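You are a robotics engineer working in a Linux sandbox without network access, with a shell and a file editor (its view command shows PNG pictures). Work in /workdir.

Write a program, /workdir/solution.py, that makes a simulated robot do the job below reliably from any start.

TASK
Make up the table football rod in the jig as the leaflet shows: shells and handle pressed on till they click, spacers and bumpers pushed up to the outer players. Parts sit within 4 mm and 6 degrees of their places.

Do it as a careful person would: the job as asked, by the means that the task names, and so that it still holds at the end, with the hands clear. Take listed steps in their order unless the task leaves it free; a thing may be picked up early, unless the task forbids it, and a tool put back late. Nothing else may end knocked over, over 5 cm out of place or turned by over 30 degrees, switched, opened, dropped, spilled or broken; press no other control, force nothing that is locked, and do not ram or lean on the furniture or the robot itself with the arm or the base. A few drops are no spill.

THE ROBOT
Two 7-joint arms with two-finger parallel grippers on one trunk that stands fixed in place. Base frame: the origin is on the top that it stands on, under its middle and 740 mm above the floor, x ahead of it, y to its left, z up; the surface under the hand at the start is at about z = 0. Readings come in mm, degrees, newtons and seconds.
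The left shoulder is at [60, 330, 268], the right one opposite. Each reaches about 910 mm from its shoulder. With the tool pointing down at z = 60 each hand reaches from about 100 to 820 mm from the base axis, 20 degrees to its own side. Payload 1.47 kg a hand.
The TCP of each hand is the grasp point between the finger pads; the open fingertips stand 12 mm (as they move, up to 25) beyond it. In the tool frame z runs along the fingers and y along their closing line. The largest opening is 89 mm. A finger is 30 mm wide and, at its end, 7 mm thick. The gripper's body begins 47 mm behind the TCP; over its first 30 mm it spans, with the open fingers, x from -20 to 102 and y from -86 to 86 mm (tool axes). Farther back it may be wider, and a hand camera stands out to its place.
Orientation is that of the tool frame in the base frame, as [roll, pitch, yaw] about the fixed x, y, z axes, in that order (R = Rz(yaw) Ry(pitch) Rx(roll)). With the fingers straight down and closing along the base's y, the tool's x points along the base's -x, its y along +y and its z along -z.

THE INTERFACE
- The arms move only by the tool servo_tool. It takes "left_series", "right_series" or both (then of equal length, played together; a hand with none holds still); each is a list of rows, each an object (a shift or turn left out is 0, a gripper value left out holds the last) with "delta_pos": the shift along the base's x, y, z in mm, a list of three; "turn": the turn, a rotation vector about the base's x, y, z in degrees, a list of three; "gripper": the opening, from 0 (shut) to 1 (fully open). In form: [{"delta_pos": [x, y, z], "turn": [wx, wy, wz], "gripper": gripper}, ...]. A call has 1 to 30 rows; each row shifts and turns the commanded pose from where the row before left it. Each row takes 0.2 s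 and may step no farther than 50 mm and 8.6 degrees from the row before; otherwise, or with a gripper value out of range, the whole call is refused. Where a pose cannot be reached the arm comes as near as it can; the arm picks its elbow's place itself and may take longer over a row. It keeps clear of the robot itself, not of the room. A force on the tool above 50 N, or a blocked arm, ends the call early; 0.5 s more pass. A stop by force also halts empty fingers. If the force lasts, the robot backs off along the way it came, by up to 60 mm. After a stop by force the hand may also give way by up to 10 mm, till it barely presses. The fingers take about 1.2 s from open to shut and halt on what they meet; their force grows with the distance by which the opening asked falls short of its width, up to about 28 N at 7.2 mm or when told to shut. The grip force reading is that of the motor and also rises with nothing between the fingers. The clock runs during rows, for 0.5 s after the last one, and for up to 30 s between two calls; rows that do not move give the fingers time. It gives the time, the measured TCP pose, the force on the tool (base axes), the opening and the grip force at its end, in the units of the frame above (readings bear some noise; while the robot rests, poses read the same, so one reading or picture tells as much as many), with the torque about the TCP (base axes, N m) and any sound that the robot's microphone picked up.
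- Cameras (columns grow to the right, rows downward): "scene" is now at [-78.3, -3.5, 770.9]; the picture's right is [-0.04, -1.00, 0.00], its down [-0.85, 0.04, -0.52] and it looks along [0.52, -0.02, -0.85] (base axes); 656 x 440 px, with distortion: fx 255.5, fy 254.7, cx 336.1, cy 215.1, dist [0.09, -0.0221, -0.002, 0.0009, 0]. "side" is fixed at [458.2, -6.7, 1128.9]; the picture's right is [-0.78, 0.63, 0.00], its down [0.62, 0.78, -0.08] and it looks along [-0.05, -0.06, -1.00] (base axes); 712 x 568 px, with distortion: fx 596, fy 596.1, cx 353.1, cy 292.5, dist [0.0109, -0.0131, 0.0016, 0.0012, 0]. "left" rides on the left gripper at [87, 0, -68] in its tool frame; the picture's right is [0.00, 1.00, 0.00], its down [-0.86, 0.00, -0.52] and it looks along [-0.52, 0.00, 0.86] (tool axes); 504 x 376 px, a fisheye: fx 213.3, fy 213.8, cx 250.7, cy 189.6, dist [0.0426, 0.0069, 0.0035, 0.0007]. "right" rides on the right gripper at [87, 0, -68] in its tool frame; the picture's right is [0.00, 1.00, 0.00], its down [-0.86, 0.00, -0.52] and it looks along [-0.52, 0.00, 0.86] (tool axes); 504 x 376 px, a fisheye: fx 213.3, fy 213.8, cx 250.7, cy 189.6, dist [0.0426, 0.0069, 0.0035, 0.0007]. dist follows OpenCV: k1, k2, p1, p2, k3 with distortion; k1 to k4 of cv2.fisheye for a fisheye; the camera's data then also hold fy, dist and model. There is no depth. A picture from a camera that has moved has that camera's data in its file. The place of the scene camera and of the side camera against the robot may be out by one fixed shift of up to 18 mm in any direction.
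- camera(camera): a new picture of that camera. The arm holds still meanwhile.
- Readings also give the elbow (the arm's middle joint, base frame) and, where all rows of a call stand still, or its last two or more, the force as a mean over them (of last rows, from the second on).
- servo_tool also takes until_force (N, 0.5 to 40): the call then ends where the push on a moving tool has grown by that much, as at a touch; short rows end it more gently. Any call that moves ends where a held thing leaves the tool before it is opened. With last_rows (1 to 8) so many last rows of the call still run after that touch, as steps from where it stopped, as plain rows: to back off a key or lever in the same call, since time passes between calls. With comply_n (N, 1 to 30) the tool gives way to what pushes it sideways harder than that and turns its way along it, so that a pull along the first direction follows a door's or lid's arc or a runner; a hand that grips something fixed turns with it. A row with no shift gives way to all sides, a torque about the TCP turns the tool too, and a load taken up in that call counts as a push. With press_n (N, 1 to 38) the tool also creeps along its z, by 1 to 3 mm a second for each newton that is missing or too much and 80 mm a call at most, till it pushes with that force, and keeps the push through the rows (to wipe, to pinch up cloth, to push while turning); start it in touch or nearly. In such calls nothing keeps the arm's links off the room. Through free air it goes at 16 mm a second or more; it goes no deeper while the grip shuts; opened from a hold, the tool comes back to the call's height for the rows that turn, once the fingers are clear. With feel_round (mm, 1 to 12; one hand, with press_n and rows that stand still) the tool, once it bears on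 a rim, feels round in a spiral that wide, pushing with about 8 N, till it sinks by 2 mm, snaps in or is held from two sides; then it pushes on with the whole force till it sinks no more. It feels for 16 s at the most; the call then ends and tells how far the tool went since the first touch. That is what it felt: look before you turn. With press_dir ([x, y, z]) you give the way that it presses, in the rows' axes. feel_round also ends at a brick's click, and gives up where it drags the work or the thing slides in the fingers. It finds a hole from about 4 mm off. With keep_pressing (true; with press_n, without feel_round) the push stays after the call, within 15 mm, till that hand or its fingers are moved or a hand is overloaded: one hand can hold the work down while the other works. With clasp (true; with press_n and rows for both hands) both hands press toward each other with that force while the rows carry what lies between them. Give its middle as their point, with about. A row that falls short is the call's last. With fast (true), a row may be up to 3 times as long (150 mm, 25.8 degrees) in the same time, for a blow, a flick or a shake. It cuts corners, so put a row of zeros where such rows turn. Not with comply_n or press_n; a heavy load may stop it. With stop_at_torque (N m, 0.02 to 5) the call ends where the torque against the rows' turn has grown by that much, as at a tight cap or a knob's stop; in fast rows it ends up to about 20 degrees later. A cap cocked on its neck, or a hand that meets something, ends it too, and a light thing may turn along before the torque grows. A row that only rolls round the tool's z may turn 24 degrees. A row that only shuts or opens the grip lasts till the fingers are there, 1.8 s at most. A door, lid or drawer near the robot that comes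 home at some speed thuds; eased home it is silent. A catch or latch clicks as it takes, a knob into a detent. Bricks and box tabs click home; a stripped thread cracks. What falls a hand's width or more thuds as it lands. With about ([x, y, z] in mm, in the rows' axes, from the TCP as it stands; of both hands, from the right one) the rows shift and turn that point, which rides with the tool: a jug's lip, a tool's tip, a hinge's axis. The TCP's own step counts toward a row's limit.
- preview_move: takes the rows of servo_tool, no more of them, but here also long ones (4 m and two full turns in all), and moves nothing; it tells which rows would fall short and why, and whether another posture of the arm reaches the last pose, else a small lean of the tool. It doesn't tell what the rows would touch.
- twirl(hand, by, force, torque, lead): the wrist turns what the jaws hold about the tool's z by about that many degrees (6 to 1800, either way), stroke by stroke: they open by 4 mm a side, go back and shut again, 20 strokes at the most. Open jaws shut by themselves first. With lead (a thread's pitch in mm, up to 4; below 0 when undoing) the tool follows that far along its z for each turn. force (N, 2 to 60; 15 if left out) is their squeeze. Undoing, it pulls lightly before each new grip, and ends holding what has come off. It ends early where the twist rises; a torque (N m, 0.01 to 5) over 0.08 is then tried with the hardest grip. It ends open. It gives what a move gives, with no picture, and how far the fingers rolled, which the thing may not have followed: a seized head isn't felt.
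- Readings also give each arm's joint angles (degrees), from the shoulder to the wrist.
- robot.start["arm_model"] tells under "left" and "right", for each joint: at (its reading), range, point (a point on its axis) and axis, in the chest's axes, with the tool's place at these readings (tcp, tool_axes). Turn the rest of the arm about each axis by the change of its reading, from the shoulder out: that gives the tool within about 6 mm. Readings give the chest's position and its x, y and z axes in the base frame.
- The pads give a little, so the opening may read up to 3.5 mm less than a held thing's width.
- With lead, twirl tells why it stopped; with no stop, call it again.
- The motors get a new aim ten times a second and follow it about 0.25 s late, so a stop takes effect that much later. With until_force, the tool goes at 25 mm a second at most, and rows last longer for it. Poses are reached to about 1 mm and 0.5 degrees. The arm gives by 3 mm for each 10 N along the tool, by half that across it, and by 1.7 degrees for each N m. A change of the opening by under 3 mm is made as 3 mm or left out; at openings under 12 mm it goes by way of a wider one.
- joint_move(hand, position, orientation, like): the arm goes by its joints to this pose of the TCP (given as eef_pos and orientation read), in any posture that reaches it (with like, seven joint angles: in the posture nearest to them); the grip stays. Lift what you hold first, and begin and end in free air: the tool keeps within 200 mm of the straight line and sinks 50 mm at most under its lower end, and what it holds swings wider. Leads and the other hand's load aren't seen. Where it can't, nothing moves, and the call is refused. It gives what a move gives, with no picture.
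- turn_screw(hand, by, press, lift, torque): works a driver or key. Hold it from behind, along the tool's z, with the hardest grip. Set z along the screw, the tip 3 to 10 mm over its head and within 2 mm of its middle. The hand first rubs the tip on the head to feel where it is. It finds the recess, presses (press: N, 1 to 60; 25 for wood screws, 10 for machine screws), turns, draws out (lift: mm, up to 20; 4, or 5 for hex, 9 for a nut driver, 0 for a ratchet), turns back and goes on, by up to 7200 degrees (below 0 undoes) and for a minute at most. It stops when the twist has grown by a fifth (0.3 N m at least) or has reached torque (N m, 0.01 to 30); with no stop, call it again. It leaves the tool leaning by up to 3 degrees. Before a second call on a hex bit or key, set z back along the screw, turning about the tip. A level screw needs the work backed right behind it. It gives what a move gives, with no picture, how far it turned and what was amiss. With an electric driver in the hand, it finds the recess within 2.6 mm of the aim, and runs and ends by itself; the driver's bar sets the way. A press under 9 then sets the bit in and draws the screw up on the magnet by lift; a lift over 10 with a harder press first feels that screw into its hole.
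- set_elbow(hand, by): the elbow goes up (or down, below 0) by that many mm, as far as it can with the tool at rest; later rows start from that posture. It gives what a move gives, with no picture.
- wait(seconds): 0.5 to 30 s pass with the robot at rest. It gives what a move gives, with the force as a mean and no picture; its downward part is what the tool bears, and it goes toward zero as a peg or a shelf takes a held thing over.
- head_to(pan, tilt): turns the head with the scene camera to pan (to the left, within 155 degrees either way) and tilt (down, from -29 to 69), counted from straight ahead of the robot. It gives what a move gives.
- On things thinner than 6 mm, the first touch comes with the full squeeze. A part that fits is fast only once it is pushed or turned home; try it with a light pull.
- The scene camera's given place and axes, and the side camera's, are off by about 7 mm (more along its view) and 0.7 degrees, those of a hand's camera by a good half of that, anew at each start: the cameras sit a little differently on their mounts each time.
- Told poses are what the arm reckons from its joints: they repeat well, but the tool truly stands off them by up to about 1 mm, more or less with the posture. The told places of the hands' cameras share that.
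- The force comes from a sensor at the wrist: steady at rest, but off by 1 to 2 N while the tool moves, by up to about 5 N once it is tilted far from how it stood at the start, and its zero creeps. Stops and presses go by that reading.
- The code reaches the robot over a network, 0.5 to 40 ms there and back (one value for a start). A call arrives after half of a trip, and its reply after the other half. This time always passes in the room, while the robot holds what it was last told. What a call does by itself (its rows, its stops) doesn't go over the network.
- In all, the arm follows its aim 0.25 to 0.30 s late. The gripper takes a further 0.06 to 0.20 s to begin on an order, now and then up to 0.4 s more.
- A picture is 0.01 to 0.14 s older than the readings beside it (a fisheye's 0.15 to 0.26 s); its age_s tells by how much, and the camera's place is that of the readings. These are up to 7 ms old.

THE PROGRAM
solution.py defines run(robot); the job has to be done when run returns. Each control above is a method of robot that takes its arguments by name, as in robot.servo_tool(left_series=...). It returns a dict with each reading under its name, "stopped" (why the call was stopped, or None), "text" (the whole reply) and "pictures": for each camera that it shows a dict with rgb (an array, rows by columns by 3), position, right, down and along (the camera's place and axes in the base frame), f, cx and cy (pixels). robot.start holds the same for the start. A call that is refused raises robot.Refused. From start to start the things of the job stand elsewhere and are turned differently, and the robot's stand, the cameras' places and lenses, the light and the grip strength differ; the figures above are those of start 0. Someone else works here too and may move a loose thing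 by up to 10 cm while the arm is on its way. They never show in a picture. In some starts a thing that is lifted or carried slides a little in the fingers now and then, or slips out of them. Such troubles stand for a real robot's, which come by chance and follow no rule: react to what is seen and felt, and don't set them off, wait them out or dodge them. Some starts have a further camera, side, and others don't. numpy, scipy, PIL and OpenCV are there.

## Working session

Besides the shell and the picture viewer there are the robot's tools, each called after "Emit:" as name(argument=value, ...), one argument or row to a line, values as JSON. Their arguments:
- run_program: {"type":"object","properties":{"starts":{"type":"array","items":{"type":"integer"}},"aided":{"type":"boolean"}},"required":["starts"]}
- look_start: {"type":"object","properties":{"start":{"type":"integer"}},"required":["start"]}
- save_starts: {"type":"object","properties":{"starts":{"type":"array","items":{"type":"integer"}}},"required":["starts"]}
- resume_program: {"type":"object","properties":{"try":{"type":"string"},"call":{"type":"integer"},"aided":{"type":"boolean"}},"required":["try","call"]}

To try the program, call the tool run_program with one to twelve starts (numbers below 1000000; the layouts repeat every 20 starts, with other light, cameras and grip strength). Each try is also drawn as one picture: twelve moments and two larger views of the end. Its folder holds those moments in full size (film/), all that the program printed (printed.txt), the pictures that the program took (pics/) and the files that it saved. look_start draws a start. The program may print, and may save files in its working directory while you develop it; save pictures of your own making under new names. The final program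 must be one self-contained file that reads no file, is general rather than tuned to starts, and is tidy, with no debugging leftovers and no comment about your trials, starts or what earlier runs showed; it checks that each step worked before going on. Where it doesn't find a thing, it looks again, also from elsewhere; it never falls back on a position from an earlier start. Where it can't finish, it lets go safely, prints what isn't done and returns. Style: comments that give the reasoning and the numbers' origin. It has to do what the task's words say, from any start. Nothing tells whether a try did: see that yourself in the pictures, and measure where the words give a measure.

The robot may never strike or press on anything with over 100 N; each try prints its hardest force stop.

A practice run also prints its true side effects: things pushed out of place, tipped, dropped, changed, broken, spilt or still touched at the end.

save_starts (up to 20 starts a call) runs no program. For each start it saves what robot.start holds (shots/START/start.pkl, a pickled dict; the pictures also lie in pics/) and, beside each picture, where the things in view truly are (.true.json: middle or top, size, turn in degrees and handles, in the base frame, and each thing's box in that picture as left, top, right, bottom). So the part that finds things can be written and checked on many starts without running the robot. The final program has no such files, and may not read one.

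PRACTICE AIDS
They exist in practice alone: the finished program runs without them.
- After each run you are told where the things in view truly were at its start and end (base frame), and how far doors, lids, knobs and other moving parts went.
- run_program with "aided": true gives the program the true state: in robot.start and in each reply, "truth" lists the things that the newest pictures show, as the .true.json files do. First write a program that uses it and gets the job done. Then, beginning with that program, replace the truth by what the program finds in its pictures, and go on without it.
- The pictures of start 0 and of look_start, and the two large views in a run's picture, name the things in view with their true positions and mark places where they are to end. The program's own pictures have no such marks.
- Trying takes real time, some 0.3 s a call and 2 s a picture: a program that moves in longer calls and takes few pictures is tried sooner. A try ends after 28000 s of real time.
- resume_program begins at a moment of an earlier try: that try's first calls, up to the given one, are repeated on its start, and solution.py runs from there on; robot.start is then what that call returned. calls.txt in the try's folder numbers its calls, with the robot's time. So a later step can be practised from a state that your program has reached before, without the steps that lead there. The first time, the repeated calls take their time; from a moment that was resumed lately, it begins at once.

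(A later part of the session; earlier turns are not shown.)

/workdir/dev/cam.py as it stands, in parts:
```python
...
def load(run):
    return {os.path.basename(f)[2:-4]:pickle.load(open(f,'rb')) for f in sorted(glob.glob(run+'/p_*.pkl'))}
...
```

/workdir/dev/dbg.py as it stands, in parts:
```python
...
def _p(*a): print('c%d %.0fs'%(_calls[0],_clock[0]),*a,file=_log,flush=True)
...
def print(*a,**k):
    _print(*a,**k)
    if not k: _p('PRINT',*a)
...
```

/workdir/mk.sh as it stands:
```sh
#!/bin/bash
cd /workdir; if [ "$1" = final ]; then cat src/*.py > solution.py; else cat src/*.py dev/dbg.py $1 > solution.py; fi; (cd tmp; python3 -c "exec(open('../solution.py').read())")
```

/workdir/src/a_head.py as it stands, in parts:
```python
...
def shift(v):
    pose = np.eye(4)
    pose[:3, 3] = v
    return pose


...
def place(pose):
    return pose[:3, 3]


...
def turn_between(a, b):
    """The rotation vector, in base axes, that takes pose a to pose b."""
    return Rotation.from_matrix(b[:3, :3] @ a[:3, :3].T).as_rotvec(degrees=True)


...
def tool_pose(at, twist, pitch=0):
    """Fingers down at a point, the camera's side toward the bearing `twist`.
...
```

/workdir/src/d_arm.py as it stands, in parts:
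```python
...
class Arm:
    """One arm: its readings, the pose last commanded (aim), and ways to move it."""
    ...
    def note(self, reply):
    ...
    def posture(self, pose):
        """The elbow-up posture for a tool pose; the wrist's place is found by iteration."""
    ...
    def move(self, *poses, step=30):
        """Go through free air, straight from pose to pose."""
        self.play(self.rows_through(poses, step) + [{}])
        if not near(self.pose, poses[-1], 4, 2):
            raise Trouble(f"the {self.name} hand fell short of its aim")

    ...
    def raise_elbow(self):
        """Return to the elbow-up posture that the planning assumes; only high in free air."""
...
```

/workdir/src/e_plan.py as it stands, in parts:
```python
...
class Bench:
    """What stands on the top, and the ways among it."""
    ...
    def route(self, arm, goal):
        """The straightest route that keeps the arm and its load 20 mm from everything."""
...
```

```bash
cd /workdir; cut -c1-190 runs/012_start0/log.txt; echo; tail -12 runs/012_start13/log.txt | cut -c1-190; echo; tail -6 runs/012_start15/log.txt | cut -c1-220; tail -4 runs/012_start17/log.txt | cut -c1-400
```

```text
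c4 5s       ! joint_move {'hand': 'right', 'position': [329.7, -279.7, 299.4], 'orientation': [-180.0, 0.2, 180.0], 'like': [10.595911441418068, -30.0, 0.0, 150.0, 0.0, 80.74656714668477, -1
c17 35s   seen le[493. -63.   0.]/2 ba[ 438. -151.    0.]/-1 ro[367. -84.   0.]/-4 fr[ 253. -419.    0.]/108 ba[248. 197.   0.]/106 ba[554. 305.   0.]/-97 ba[307. 345.   0.]/-55 fr[ 392. -51
c62 132s   seen le[493. -63.   0.]/3 ba[ 436. -157.    0.]/-0 ro[367. -84.   0.]/-4 fr[ 251. -425.    0.]/109 fr[ 392. -526.    0.]/-91 ba[548. 305.   0.]/-96 ba[305. 343.   0.]/-55 ba[247. 
c65 148s  TAKE left back shell cost 34 [548.1 305.4   0. ] tw -96/0 -> [ 240.  -239.8   24.2] tw -0/0
c71 157s    fit locate back shell [22] [-0.2 -0.6 -0.1  0.1 -0.1 -0.8] share 0.92 like 0.97 err [-0.  -0.3 -0.6] -0.2 tilt 0
c76 162s    fit locate back shell [22, 23] [-0.1  1.3 -0.1  0.2 -0.   1.6] share 0.91 like 0.95 err [ 0.  -0.2 -0.7] -0.2 tilt 0
c81 169s    feel l [ -0.  -0. -28.] 8 -> False went [  0.4  -0.4 -28.5] at [548.7 291.8  27.1] F [-0.3  0.1  0.6] g 45.2
c86 182s    fit see_load back shell [24] [-1.7  0.5 -0.8 -0.1  1.   0.1] share 0.79 like 0.72 err [-1.4  0.4 -0.8] -0.3 tilt 0
c91 190s    feel l [  0.   0. -16.] 3.5 -> True went [ 0.   0.3 -6.4] at [ 254.4 -240.6   57.8] F [-0.1  0.1  0.2] g 32.0
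c97 198s    feel l [  0.   0. -16.] 3.5 -> True went [ 0.4 -0.1 -6.6] at [ 256.2 -240.4   58.1] F [-0.1  0.   1. ] g 32.0
c103 206s    feel l [  0.   0. -16.] 3.5 -> False went [ -0.2   0.  -13.1] at [ 252.7 -240.3   51.8] F [ 0.3 -0.4  3.5] g 32.0
c106 210s    fit confirm back shell [25] [-0.2 -0.5 -0.5 -0.4  0.1  0.4] share 0.76 like 0.85 err [-0.2 -0.2 -0.8] 0.3 tilt 0
c109 213s  TAKE left back shell cost 23 [304.7 342.5   0. ] tw -55/0 -> [240.2 -89.8  24.2] tw -0/0
c117 227s    fit locate back shell [26] [-0.6 -0.3 -0.2  0.  -0.1  2.4] share 0.80 like 0.84 err [ 0.1 -0.5 -0.7] 0.3 tilt 0
c119 229s    fit locate back shell [26, 27] [ 0.  -0.8 -0.2  0.1 -0.   2. ] share 0.79 like 0.75 err [ 0.  -0.2 -0.9] 0.3 tilt 0
c124 236s    feel l [ -0.  -0. -28.] 8 -> False went [  0.3   0.8 -28.5] at [313.4 332.4  26.8] F [0.1 0.  0.7] g 46.2
c129 247s    fit see_load back shell [28] [-1.   0.3 -0.7 -0.1  1.   0.1] share 0.80 like 0.69 err [-0.9  0.5 -1.3] 0.1 tilt 0
c134 255s    feel l [  0.   0. -16.] 3.5 -> True went [ -0.1   0.  -12.8] at [253.3 -90.3  51.9] F [ 0.2 -0.3  1.1] g 32.0
c137 258s    fit confirm back shell [29] [ 1.3  0.2 -0.5 -0.1 -0.1  0.2] share 0.78 like 0.84 err [ 0.4  0.4 -0.8] 0.2 tilt 0
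c139 258s  TAKE left back shell cost 19 [247.1 195.8   0. ] tw 108/0 -> [240.4  60.2  24.2] tw -0/0
c142 264s    fit locate back shell [30] [ 0.4  1.2 -0.1  0.   0.1  0.1] share 0.96 like 0.97 err [-0.4  0.5 -0.6] 0.3 tilt 0
c147 269s    fit locate back shell [30, 31] [-0.2  0.8 -0.5  0.1  0.1  0.7] share 0.96 like 0.97 err [-0.6  0.2 -1.1] 0.3 tilt 0
c152 276s    feel l [ -0.  -0. -28.] 8 -> False went [ -0.2   0.4 -28.2] at [241.4 208.9  27.5] F [ 0.  -0.3  0.7] g 46.2
c156 283s    fit see_load back shell [32] [-1.3  0.4 -0.4 -0.2  0.3 -0.2] share 0.82 like 0.55 err [-1.1  0.8 -0.9] -0.2 tilt 0
c161 290s    feel l [  0.   0. -16.] 3.5 -> True went [ 0.1 -0.3 -7.5] at [254.8  59.6  56.7] F [-0.1 -0.2  0. ] g 32.0
c167 298s    feel l [  0.   0. -16.] 3.5 -> True went [-0.6  0.1 -6.8] at [256.1  60.1  58.4] F [-0.5 -0.3  0.5] g 32.0
c173 307s    feel l [  0.   0. -16.] 3.5 -> True went [  0.    0.2 -12.9] at [254.2  59.6  52.1] F [ 0.1 -0.3  0.8] g 32.0
c176 310s    fit confirm back shell [33] [ 1.  -0.4 -0.2 -0.2 -0.3  0.2] share 0.78 like 0.83 err [ 1.4 -0.2 -0.5] 0.1 tilt 0
c179 320s  TAKE right rod cost 16 [367.1 -54.4  30. ] tw 87/0 -> [255.2 -89.8  38.2] tw 90/0
c187 334s    fit locate rod [34] [ 0.5  0.8 -0.2 -0.  -0.   0. ] share 0.73 like 0.77 err [ 0.2  1.6 -0.2] -0.2 tilt 90
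c192 339s    fit locate rod [34, 35] [-0.7  1.1 -0.5 -0.  -0.1  0.1] share 0.73 like 0.71 err [ 0.7  1.4 -0.7] 0.3 tilt 90
c197 346s    feel r [ -0.  -0. -28.] 8 -> False went [ -0.2  -0.7 -27.6] at [366.6 -99.8  41.1] F [-0.1  0.3  0.5] g 27.5
c201 352s    fit see_load rod [36] [-1.9 -0.1 -3.   0.   1.3  0.2] share 0.85 like 0.59 err [ 0.4 -0.6 -2.8] 2.1 tilt 90
c205 360s    feel r [  0.   0. -24.] 6 -> False went [ -0.1   0.7 -22.8] at [ 255.  -133.6   48.8] F [ 0.  -0.6  1.5] g 13.6
c208 364s    fit confirm rod [37] [ 2.   0.5 -1.9  0.  -1.1  0. ] share 0.61 like 0.70 err [-0.4  1.5 -2.5] 0.2 tilt 90
c211 367s  TAKE right front shell cost 30 [ 559.5 -390.2    0. ] tw -12/0 -> [240.4  60.2  38.2] tw -0/0
c218 377s    fit locate front shell [38] [-1.3  1.  -0.1 -0.1 -0.4 -1.9] share 0.95 like 0.92 err [0.8 0.7 0.1] 0.2 tilt 0
c223 382s    fit locate front shell [38, 39] [-1.3  1.3 -0.1 -0.  -0.3 -1.4] share 0.91 like 0.87 err [ 0.7  0.6 -0. ] 0.1 tilt 0
c228 389s    feel r [ -0.  -0. -28.] 8 -> False went [  0.6  -0.4 -28.9] at [ 540.2 -387.4   26.8] F [0.  0.1 0.3] g 40.1
c233 401s    fit see_load front shell [40] [-0.6  0.1 -1.3  0.  -0.1  0.4] share 0.75 like 0.70 err [-0.7  1.1 -1.4] 0.4 tilt 1
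c238 408s    feel r [  0.   0. -16.] 3.5 -> True went [  0.2   0.1 -11.4] at [219.9  61.2  67.2] F [-0.2  0.3  1.1] g 25.8
c243 421s       ! servo_tool heard: snap
c243 421s    feel r [ -0.  -0. -25.] 38 -> True went [ 0.2  0.6 -9.9] at [254.6  61.6  76.6] F [0.1 0.2 1.2] g 0.0
c246 423s    fit confirm front shell [41] [ 1.3  1.6 -0.9  0.1 -2.3 -0.2] share 0.90 like 0.72 err [-0.6  1.5 -0.7] -0.0 tilt 0
c249 426s  TAKE right front shell cost 27 [ 392.  -525.8    0. ] tw -91/0 -> [240.2 -89.8  38.2] tw -0/0
c257 441s    fit locate front shell [42] [-1.2  0.2 -0.2  0.  -0.3  2.1] share 0.93 like 0.99 err [ 1.5  0.2 -0. ] 0.2 tilt 0
c262 446s    fit locate front shell [42, 43] [-1.2  0.5  0.1  0.1 -0.5  2.7] share 0.91 like 0.95 err [1.5 0.3 0.1] 0.2 tilt 0
c267 453s    feel r [ -0.  -0. -28.] 8 -> False went [ -0.3  -0.3 -27.8] at [ 393.  -504.5   28. ] F [-0.1  0.3  0.1] g 40.1
c271 462s    fit see_load front shell [44] [-0.5  0.  -1.2  0.  -0.3  0. ] share 0.76 like 0.75 err [-0.7  0.5 -0.9] 0.4 tilt 1
c276 471s    feel r [  0.   0. -16.] 3.5 -> True went [  0.    0.3 -11.6] at [219.9 -89.   68.2] F [-0.1  0.2  1.1] g 25.8
c281 483s       ! servo_tool heard: snap
c281 483s    feel r [ -0.  -0. -25.] 38 -> True went [ 0.9  0.1 -9.6] at [255.9 -88.9  76.9] F [-0.4  0.   1.1] g 0.0
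c284 485s    fit confirm front shell [45] [ 2.5  1.2  1.6 -0.1 -2.5  0. ] share 0.90 like 0.72 err [1.2 1.2 1.8] 0.2 tilt 0
c287 487s  TAKE right front shell cost 33 [ 251.3 -425.3    0. ] tw 109/0 -> [ 240.  -239.8   38.2] tw -0/0
c294 497s    fit locate front shell [46] [-1.1 -1.2 -0.  -0.  -0.4 -0.8] share 0.91 like 0.98 err [0.9 0.4 0.2] 0.3 tilt 0
c299 502s    fit locate front shell [46, 47] [-1.9 -0.5 -0.1 -0.  -0.5 -0.7] share 0.90 like 0.97 err [0.7 0.7 0.1] 0.3 tilt 0
c304 509s    feel r [ -0.  -0. -28.] 8 -> False went [ -0.2   0.6 -27.8] at [ 257.9 -444.6   28. ] F [0.  0.4 0.1] g 40.1
c307 513s    feel r [-20.   0.   0.] 6 -> False went [-20.    0.6  -0.7] at [ 238.1 -444.6   28.6] F [ 0.   0.2 -0.5] g 25.8
c310 519s    fit see_load front shell [48] [-1.1  0.1 -0.9 -0.   0.3 -0. ] share 0.69 like 0.79 err [-0.2  0.4 -0.8] 0.3 tilt 1
c311 520s       ! servo_tool right hand out of reach, approached as far as the arm can: row 1 (row 1: the arm would meet the robot's body; short by 7.0 mm and 0.0 degrees)

c84 179s    fit see_load back shell [24] [-0.4 -0.2  0.1  0.1 -0.4  0.2] share 0.87 like 0.96 err [-0.3 -0.3 -0.4] 0.4 tilt 1
c87 184s    feel l [  0.   0. -16.] 3.5 -> True went [  0.3  -0.5 -12.1] at [ 253.3 -140.5   52.5] F [0.1 0.1 0.7] g 32.0
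c90 188s    fit confirm back shell [25] [-0.6 -0.3  1.2 -0.1 -0.2 -0.1] share 0.86 like 0.98 err [-1.  -0.3  0.9] -0.0 tilt 0
c92 188s  TAKE left back shell cost 24 [337.  485.9   0. ] tw -13/0 -> [239.6  10.   24.2] tw 0/0
c100 204s    fit locate back shell [26] [-0.6  0.4 -0.1  0.  -0.1  1.8] share 0.93 like 0.91 err [ 0.2 -0.3 -0.6] 0.5 tilt 0
c105 209s    fit locate back shell [26, 27] [-0.  -0.  -0.3  0.  -0.1  2.1] share 0.88 like 0.84 err [ 0.1 -0.3 -0.9] 0.4 tilt 0
c108 214s    feel l [ -0.  -0. -28.] 8 -> False went [  0.   -0.2 -28.1] at [350.8 484.7  27.3] F [-0.5  0.1  0.1] g 46.4
c113 225s    fit see_load back shell [28] [ 0.   0.1  0.6  0.  -0.  -0. ] share 0.78 like 0.73 err [-0.4  0.3  0. ] -0.2 tilt 0
c118 233s    feel l [  0.   0. -16.] 3.5 -> True went [  1.2  -0.7 -11.5] at [253.6   9.4  51.4] F [ 0.3 -0.3  0.5] g 32.0
c121 236s    fit confirm back shell [29] [ 1.  -0.   0.5 -0.2 -0.2  0.1] share 0.91 like 0.91 err [0.5 0.  0.2] 0.1 tilt 0
c123 236s  TAKE left back shell cost 35 [235.1 390.3   0. ] tw 17/0 -> [239.5 160.   24.2] tw 0/0
c130 247s    fit locate back shell [30] [-0.   0.6 -0.1 -0.   0.   0.6] share 0.94 like 0.98 err [-0.3  0.3 -0.6] 0.1 tilt 0

c68 156s       ! preview_move left hand would fall short: row 8, 9, 10 (row 8: the arm would meet the other arm; short by 38.0 mm and 10.0 degrees; no clear posture reaches the last pose from here; it does with the tool 
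c70 156s  TAKE right back shell cost 61 [349.9 142.6   0. ] tw 145/12 -> [ 139.  -189.9   24.4] tw 0/12
c78 173s    fit locate back shell [22] [-0.6  0.3 -0.   0.  -0.1  1.7] share 0.93 like 0.92 err [-0.8  0.4 -0.5] 0.1 tilt 0
c83 178s    fit locate back shell [22, 23] [ 1.1  1.1  0.2 -0.  -0.   1.5] share 0.94 like 0.90 err [-0.6  0.3 -0.4] 0.1 tilt 0
c88 184s    feel r [ -0.  -0. -28.] 8 -> False went [  0.5   0.3 -27.6] at [337.  152.8  31.4] F [ 0.   0.  -0.3] g 45.1
c90 188s       ! servo_tool stopped in row 5 (right hand): the held thing left the tool; the commanded pose is now the measured one
c17 39s   seen le[533. 149.   0.]/7 ba[454. 181.   0.]/1 ro[374. 138.   0.]/-2 fr[ 346. -387.    0.]/154 ba[403. 526.   0.]/173 fr[ 228. -234.    0.]/-51 fr[ 396. -183.    0.]/102 ba[261. 476.   0.]/-75 ba[152. 579.   0.]/-163 ro[373. 166.  30.]/88 ha[451. 181.  27.]/91 bu[448. 294.  25.]/91 bu[453.  19.  25.]/91 sp[453. 348.  22.]/91 sp[453.  75.  22.]/91
c19 56s       ! joint_move {'hand': 'left', 'position': [208.0, 589.3, 289.3], 'orientation': [-179.8, 0.0, -0.1], 'like': [-60.20759492587191, -30.0, 0.0, 150.0, 0.0, 77.05369622574412, -60.28493954964069]}
c32 78s       ! servo_tool the right forearm leant on something, up to 38 N hardest press of base, trunk or arm so far: 35 N stops so far: 1 stopped in row 20 (right hand): the arm was blocked (forearm on something outside); the commanded pose is now the measured one
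```

```bash
cd /workdir; for s in 0 13 15 17; do stat -c '%y %n' runs/012_start$s/v_000.pkl runs/012_start$s/log.txt; done | cut -c12-19,36-; python3 - <<'E'
import pickle,glob,numpy as np
np.set_printoptions(precision=0,suppress=True,linewidth=200)
for s,sel in ((17,range(12)),(0,list(range(0,24))+[34,36,38,40,42,44,46,47,48])):
    for i in sel:
        try: d=pickle.load(open(f'runs/012_start{s}/v_%03d.pkl'%i,'rb'))
        except: break
        print(s,i,d['hand'][0],d['pose'][:3,3],np.array(d['joints']))
E
```

```text
12:16:58 runs/012_start0/v_000.pkl
12:28:39 runs/012_start0/log.txt
12:16:56 runs/012_start13/v_000.pkl
12:22:31 runs/012_start13/log.txt
12:17:07 runs/012_start15/v_000.pkl
12:20:45 runs/012_start15/log.txt
12:17:05 runs/012_start17/v_000.pkl
12:18:25 runs/012_start17/log.txt
17 0 l [320. 250. 280.] [ 41. -51. -26. 147.  -7.  75. -66.]
17 1 l [320.  30. 279.] [ 56. -25. -10. 136.   7.  58. -47.]
17 2 r [ 320. -250.  281.] [  1. -44.   2. 146.  17.  78. -91.]
17 3 r [320. -30. 281.] [ 10. -28.  29. 134.  28.  64. -64.]
17 4 r [259. 213. 152.] [ 34.  32.  45.  96. -25.  62. 125.]
17 5 r [258. 173.  80.] [ 29.  32.  44. 110. -28.  50. 127.]
17 6 r [259. 213. 190.] [ 31.  48.  59.  74. -29.  89.  50.]
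17 7 r [260. 213. 100.] [ 25.  44.  56.  98. -41.  61.  59.]
17 8 r [260. 253.  80.] [ 28.  58.  63.  86. -53.  69. -12.]
17 9 r [260. 212. 150.] [ 18.  49.  71.  94. -48.  73. -12.]
0 0 l [321. 249. 280.] [ -0. -44.   4. 146.  18.  78. -91.]
0 1 l [319.  31. 280.] [  8. -28.  30. 134.  29.  65. -65.]
0 2 r [ 320. -250.  281.] [  4. -44.   0. 146.  16.  77. -89.]
0 3 r [320. -30. 281.] [ 13. -27.  26. 134.  26.  63. -63.]
0 4 r [257. -91. 150.] [-11. -48.  58. 152.  43.  66.  63.]
0 5 r [ 256. -131.   81.] [-12. -43.  65. 162.  51.  52.  57.]
0 6 r [256. -91. 191.] [ -5. -26.  47. 138.  22.  77.   2.]
0 7 r [257. -91. 101.] [ -0. -30.  54. 157.  33.  46.  -1.]
0 8 r [256. -51.  81.] [ 10. -13.  47. 154.  16.  35. -59.]
0 9 r [256. -91. 151.] [ 14. -32.  36. 155.  23.  54. -69.]
0 10 l [260. -88. 150.] [  5.   8.  61. 126. -10.  51. -37.]
0 11 l [ 260. -128.   81.] [ 19.  26.  50. 120. -29.  46. -22.]
0 12 l [260. -89. 190.] [ 20.  15.  45. 108.  -3.  74.  33.]
0 13 l [260. -89.  99.] [ 23.  13.  42. 128. -13.  43.  40.]
0 14 l [260. -48.  80.] [ 26.   8.  36. 137.  -8.  37. 110.]
0 15 l [260. -88. 149.] [ 27.   6.  38. 125.  -5.  50. 110.]
0 16 l [ 320. -128.  279.] [ 21.  -0.  36. 113.  10.  55. -38.]
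0 17 l [320. 122. 281.] [ 13. -37.  14. 142.  23.  69. -73.]
0 18 l [320. 371. 280.] [ -2. -44.  -9. 144.  -1.  79. -98.]
0 19 r [ 320. -128.  279.] [  5. -38.  19. 142.  27.  71. -77.]
0 20 r [ 319. -378.  279.] [  -8.  -40.  -12.  142.    7.   82. -107.]
0 21 r [ 320. -628.  279.] [ -14.  -15.  -33.  121.   -5.   76. -134.]
0 22 l [547. 292. 108.] [ -7.  13.  11. 122.  -4.  45. -88.]
0 23 l [549. 292.  58.] [ -7.  19.  11. 124.  -5.  38. -90.]
0 34 r [ 365. -100.  122.] [  7.  -8.  30. 144.   6.  44. -55.]
0 36 r [ 254. -137.   80.] [ 17. -26.  32. 166.  22.  39. -60.]
0 38 r [ 540. -386.  108.] [-21.  12.  14. 124.  -4.  45.   9.]
0 40 r [219.  61.  87.] [  4.  10.  64. 137. -15.  39.  78.]
0 42 r [ 393. -504.  108.] [-48.  -7.  20. 147.   4.  40.  61.]
0 44 r [219. -88.  89.] [ 12. -30.  49. 162.  34.  43.  31.]
0 46 r [ 258. -445.  108.] [  -6.  -46.  -29.  172.  -26.   53. -120.]
0 47 r [ 258. -444.   58.] [  -6.  -33.  -33.  175.  -30.   37. -118.]
0 48 r [ 220. -239.   88.] [ 14. -58.  24. 181.  25.  57.  13.]
```

```bash
cd /workdir; cat > dev/e9.py <<'E'
def run(robot):
    L,R=Arm(robot,'left'),Arm(robot,'right'); B=Bench()
    def dev(a): return np.array(a.reply[a.name+'_elbow'])-a.posture(a.pose).elbow
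    def st(t,a): _p(t,'%.1f'%a.reply['clock'],place(a.pose),np.array(a.joints),'elb',dev(a))
    def up(a):
        a.note(robot.set_elbow(hand=a.name,by=200)); st('  up',a); _p([l[:150] for l in a.reply['text'].split('\n') if not l.startswith(('clock','left_','right_','chest','head ','left joints','right joints'))]); a.aim=a.pose
    for a in (R,L):
        a.move(shift([330,280*a.side,300]-place(a.aim))@a.aim); st('home',a); up(a); a.raise_elbow(); st('re',a)
        a.move(*B.route(a,tool_pose([360,400*a.side,290],0))); st('park',a)
    for g in ([260,90,120],[219,-240,88],[400,-500,100],[250,-90,100]):
        R.move(*B.route(R,tool_pose(g,0))); st('go',R); up(R)
    cmd=place(R.pose).copy(); R0=R.pose.copy()
    for d,n in [((0,0,-10),2),((0,0,0),2),((0,0,-2),1),((0,0,-2),1),((0,0,-2),1),((0,0,-2),1),((0,0,2),1),((0,0,2),1),((0,0,-2),1),((0,0,-2),1),((0,0,2),1),((0,0,2),1)]+[((0,.3,0),1)]*6+[((0,-.3,0),1)]*6+[((.3,0,0),1)]*5+[((0,0,20),2),((0,0,-20),2)]*3:
        R.note(robot.servo_tool(right_series=[{'delta_pos':(np.array(d)/n).tolist()}]*n)); cmd+=d
        _p(d,place(R.pose)-cmd,turn_between(R0,R.pose),np.array(R.joints))
E
./mk.sh dev/e9.py
```

```text
(no output)
```

Emit:
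run_program(
  starts=[0],
  aided=true,
)

```text
start 0: the program ran to its end; ended at 78 s after 52 calls; force stops 0; side effects: none; picture: runs/013_start0/film.png
truly, at the start (base frame, mm): player back shell middle [306.0, 343.0, 10.0], turned -144.0 degrees; player back shell middle [551.0, 305.0, 10.0], turned 172.0 degrees; player back shell middle [246.0, 196.0, 10.0], turned 16.0 degrees; steel rod middle [366.0, -87.0, 30.0], turned -3.0 degrees; nylon spacer middle [438.0, 7.0, 22.0], turned 90.0 degrees; rubber bumper middle [438.0, -48.0, 25.0], turned 90.0 degrees; nylon spacer middle [436.0, -268.0, 22.0], turned 90.0 degrees; rubber bumper middle [435.0, -323.0, 25.0], turned 90.0 degrees; player front shell middle [251.0, -425.0, 7.0], turned 17.0 degrees; player front shell middle [560.0, -392.0, 7.0], turned -102.0 degrees; player front shell middle [392.0, -526.0, 7.0], turned -180.0 degrees; rod handle middle [437.0, -160.0, 27.0], turned -90.0 degrees; leaflet middle [588.0, -62.0, 133.0], turned -87.0 degrees; rod rest middle [367.0, -85.0, 16.0], turned -93.0 degrees; grooved batten middle [437.0, -158.0, 6.0], turned -90.0 degrees
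truly, at the end (base frame, mm): player back shell middle [306.0, 343.0, 10.0], turned -144.0 degrees; player back shell middle [551.0, 305.0, 10.0], turned 172.0 degrees; player back shell middle [246.0, 196.0, 10.0], turned 16.0 degrees; steel rod middle [366.0, -87.0, 30.0], turned -3.0 degrees; nylon spacer middle [438.0, 7.0, 22.0], turned 90.0 degrees; rubber bumper middle [438.0, -48.0, 25.0], turned 90.0 degrees; nylon spacer middle [436.0, -268.0, 22.0], turned 90.0 degrees; rubber bumper middle [435.0, -323.0, 25.0], turned 90.0 degrees; player front shell middle [251.0, -425.0, 7.0], turned 17.0 degrees; player front shell middle [560.0, -392.0, 7.0], turned -102.0 degrees; player front shell middle [392.0, -526.0, 7.0], turned -180.0 degrees; rod handle middle [437.0, -160.0, 27.0], turned -90.0 degrees; rod rest middle [367.0, -85.0, 16.0], turned -93.0 degrees; grooved batten middle [437.0, -158.0, 6.0], turned -90.0 degrees; leaflet middle [588.0, -62.0, 133.0], turned -87.0 degrees
```

```bash
cd /workdir; cut -c7-200 runs/013_start0/log.txt
```

```text
home 3.3 [ 329.7 -279.7  299.4] [  66.3  -55.1  -35.4  138.   -28.5   91.1 -136.5] elb [  91.4 -181.8  -52.5]
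  up 4.6 [ 330.  -279.7  299.4] [  32.2  -42.8  -15.3  139.7  -10.5   82.1 -157.7] elb [ 19.4 -70.   -6.8]
['right hand out of reach, approached as far as the arm can: row 1']
re 4.6 [ 330.  -279.7  299.4] [  32.2  -42.8  -15.3  139.7  -10.5   82.1 -157.7] elb [ 19.4 -70.   -6.8]
park 10.5 [ 359.7 -399.8  291.1] [-18.  -33.8   3.9 136.9   2.1  77.  -15.3] elb [ 3.8 13.5 -0.1]
home 12.8 [329.7 280.4 299.4] [  21.   -41.4   -7.6  140.    -5.1   81.2 -163.9] elb [ 7.6 34.5 -1.9]
  up 13.7 [329.9 279.9 299.5] [  21.1  -41.3   -7.6  139.9   -5.1   81.2 -163.9] elb [ 8.5 34.4 -1. ]
['left hand out of reach, approached as far as the arm can: row 1']
re 13.7 [329.9 279.9 299.5] [  21.1  -41.3   -7.6  139.9   -5.1   81.2 -163.9] elb [ 8.5 34.4 -1. ]
park 19.5 [359.6 399.7 290.1] [-30.4 -34.7  13.4 136.9   7.8  77.5 -21. ] elb [ 13.6 -47.   -3. ]
go 27.7 [261.2  90.2 121.2] [  0.7  18.2  66.1 125.8 -22.4  49.   81. ] elb [ 71.5 -33.1 -11.5]
  up 28.7 [261.3  90.  121.3] [  8.2  14.1  57.8 126.2 -16.3  47.6  76.5] elb [ 51.7 -24.   -6.6]
['right hand out of reach, approached as far as the arm can: row 1']
go 34.6 [ 218.4 -240.3   88.1] [ 52.  -62.5 -34.5 181.  -34.9  61.6  52.7] elb [ 65.5 -99.5 -29. ]
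  up 35.5 [ 218.6 -240.2   88.2] [ 52.  -62.4 -34.5 181.  -34.9  61.6  52.8] elb [ 65.7 -99.2 -28.7]
['right hand out of reach, approached as far as the arm can: row 1']
go 40.5 [ 400.2 -499.6  100.1] [ 59.  -42.4 -83.5 141.5 -52.1  58.1  12.3] elb [ -80.7 -180.2  -76.4]
  up 42.0 [ 400.1 -499.6   99.8] [ 30.6  -8.3 -57.6 145.4 -11.1  39.8 -18. ] elb [-15.7 -33.2  -2.3]
['right hand out of reach, approached as far as the arm can: row 1']
go 48.4 [249.6 -89.2 100.4] [ 53.1 -19.3  -1.4 159.8  -0.5  39.5  52.2] elb [ 2.4 -1.9  0.1]
  up 49.3 [249.6 -89.4 100.6] [ 53.  -19.4  -1.5 159.8  -0.5  39.5  52.2] elb [ 1.8 -1.5  0.3]
['right hand out of reach, approached as far as the arm can: row 1']
(0, 0, -10) [ 0.   0.1 -0.7] [-0.1  0.   0. ] [ 53.  -17.5  -1.4 160.4  -0.4  37.   52.1]
(0, 0, 0) [-0.1  0.1 -0.5] [0. 0. 0.] [ 53.  -17.6  -1.4 160.5  -0.4  37.   52.1]
(0, 0, -2) [ 0.   0.2 -0.9] [-0.1  0.   0. ] [ 53.  -17.1  -1.4 160.5  -0.4  36.5  52.1]
(0, 0, -2) [ 0.   0.2 -0.1] [-0.1  0.   0. ] [ 53.  -16.9  -1.4 160.6  -0.4  36.2  52.1]
(0, 0, -2) [ 0.2  0.2 -0.8] [-0.1  0.   0. ] [ 52.9 -16.3  -1.3 160.7  -0.4  35.6  52. ]
(0, 0, -2) [ 0.1  0.3 -0.7] [-0.1  0.   0. ] [ 52.9 -15.9  -1.3 160.8  -0.3  35.1  52. ]
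(0, 0, 2) [ 0.1  0.2 -0.6] [0. 0. 0.] [ 52.9 -16.4  -1.3 160.8  -0.3  35.5  52. ]
(0, 0, 2) [ 0.4  0.4 -0.6] [0. 0. 0.] [ 52.9 -16.8  -1.3 160.6  -0.3  36.   52. ]
(0, 0, -2) [ 0.4  0.5 -0.1] [-0.1  0.   0. ] [ 52.9 -16.4  -1.3 160.7  -0.3  35.7  52. ]
(0, 0, -2) [ 0.2  0.4 -0.4] [-0.1  0.   0. ] [ 52.9 -16.   -1.3 160.8  -0.3  35.2  52. ]
(0, 0, 2) [ 0.3  0.4 -0.2] [0. 0. 0.] [ 52.8 -16.4  -1.2 160.7  -0.3  35.6  52. ]
(0, 0, 2) [0.4 0.3 0. ] [0. 0. 0.] [ 52.8 -16.8  -1.2 160.6  -0.3  36.1  52. ]
(0, 0.3, 0) [ 0.4 -0.1 -0.3] [0. 0. 0.] [ 52.8 -16.7  -1.2 160.6  -0.3  36.1  52. ]
(0, 0.3, 0) [ 0.4 -0.4 -0.2] [0. 0. 0.] [ 52.8 -16.8  -1.2 160.6  -0.3  36.1  52. ]
(0, 0.3, 0) [ 0.3  0.6 -0.4] [0. 0. 0.] [ 52.9 -16.6  -1.1 160.4  -0.3  36.1  52.1]
(0, 0.3, 0) [ 0.3  0.3 -0.3] [0. 0. 0.] [ 52.9 -16.6  -1.1 160.4  -0.3  36.1  52.1]
(0, 0.3, 0) [ 0.3 -0.1 -0.3] [0. 0. 0.] [ 52.9 -16.6  -1.1 160.4  -0.3  36.1  52.1]
(0, 0.3, 0) [ 0.5  0.6 -0.6] [-0.1  0.   0. ] [ 52.9 -16.4  -1.1 160.3  -0.2  36.1  52.2]
(0, -0.3, 0) [ 0.6  0.9 -0.6] [0. 0. 0.] [ 52.9 -16.4  -1.1 160.3  -0.2  36.   52.2]
(0, -0.3, 0) [ 0.4  0.1 -0.4] [0. 0. 0.] [ 52.8 -16.6  -1.1 160.4  -0.3  36.1  52.1]
(0, -0.3, 0) [ 0.4  0.5 -0.4] [0. 0. 0.] [ 52.8 -16.6  -1.1 160.4  -0.3  36.1  52.1]
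(0, -0.3, 0) [ 0.4  0.8 -0.4] [0. 0. 0.] [ 52.8 -16.6  -1.1 160.4  -0.3  36.1  52.1]
(0, -0.3, 0) [ 0.4  0.3 -0.4] [0. 0. 0.] [ 52.8 -16.7  -1.2 160.6  -0.3  36.1  52. ]
(0, -0.3, 0) [ 0.4  0.7 -0.4] [0. 0. 0.] [ 52.8 -16.7  -1.2 160.6  -0.3  36.1  52. ]
(0.3, 0, 0) [ 0.1  0.7 -0.4] [0. 0. 0.] [ 52.8 -16.7  -1.2 160.6  -0.3  36.1  52. ]
(0.3, 0, 0) [-0.2  0.7 -0.4] [0. 0. 0.] [ 52.8 -16.7  -1.2 160.6  -0.3  36.1  52. ]
(0.3, 0, 0) [ 0.5  0.4 -0.5] [0. 0. 0.] [ 52.7 -16.6  -1.3 160.5  -0.3  36.1  51.8]
(0.3, 0, 0) [ 0.1  0.4 -0.5] [0. 0. 0.] [ 52.7 -16.6  -1.3 160.5  -0.3  36.1  51.9]
(0.3, 0, 0) [-0.2  0.4 -0.5] [0. 0. 0.] [ 52.7 -16.6  -1.3 160.5  -0.3  36.1  51.9]
(0, 0, 20) [-0.   0.   0.3] [-0.  -0.1  0. ] [ 52.4 -20.3  -1.1 159.3  -0.3  40.9  51.8]
(0, 0, -20) [ 0.3  0.5 -0.6] [-0.1  0.   0. ] [ 52.3 -16.4  -0.9 160.4  -0.1  36.1  51.7]
(0, 0, 20) [ 0.5 -0.2 -0.3] [-0.  -0.1  0. ] [ 52.1 -20.2  -0.7 159.3  -0.1  40.7  51.6]
(0, 0, -20) [-0.1  0.4 -0.1] [-0.1  0.   0. ] [ 52.  -16.5  -0.5 160.4   0.   36.1  51.6]
(0, 0, 20) [-0.4 -0.3 -0.3] [0. 0. 0.] [ 51.8 -20.3  -0.3 159.4   0.1  40.8  51.5]
(0, 0, -20) [-0.   0.1 -0.7] [-0.1  0.   0. ] [ 51.6 -16.5  -0.2 160.4   0.2  36.1  51.4]
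```

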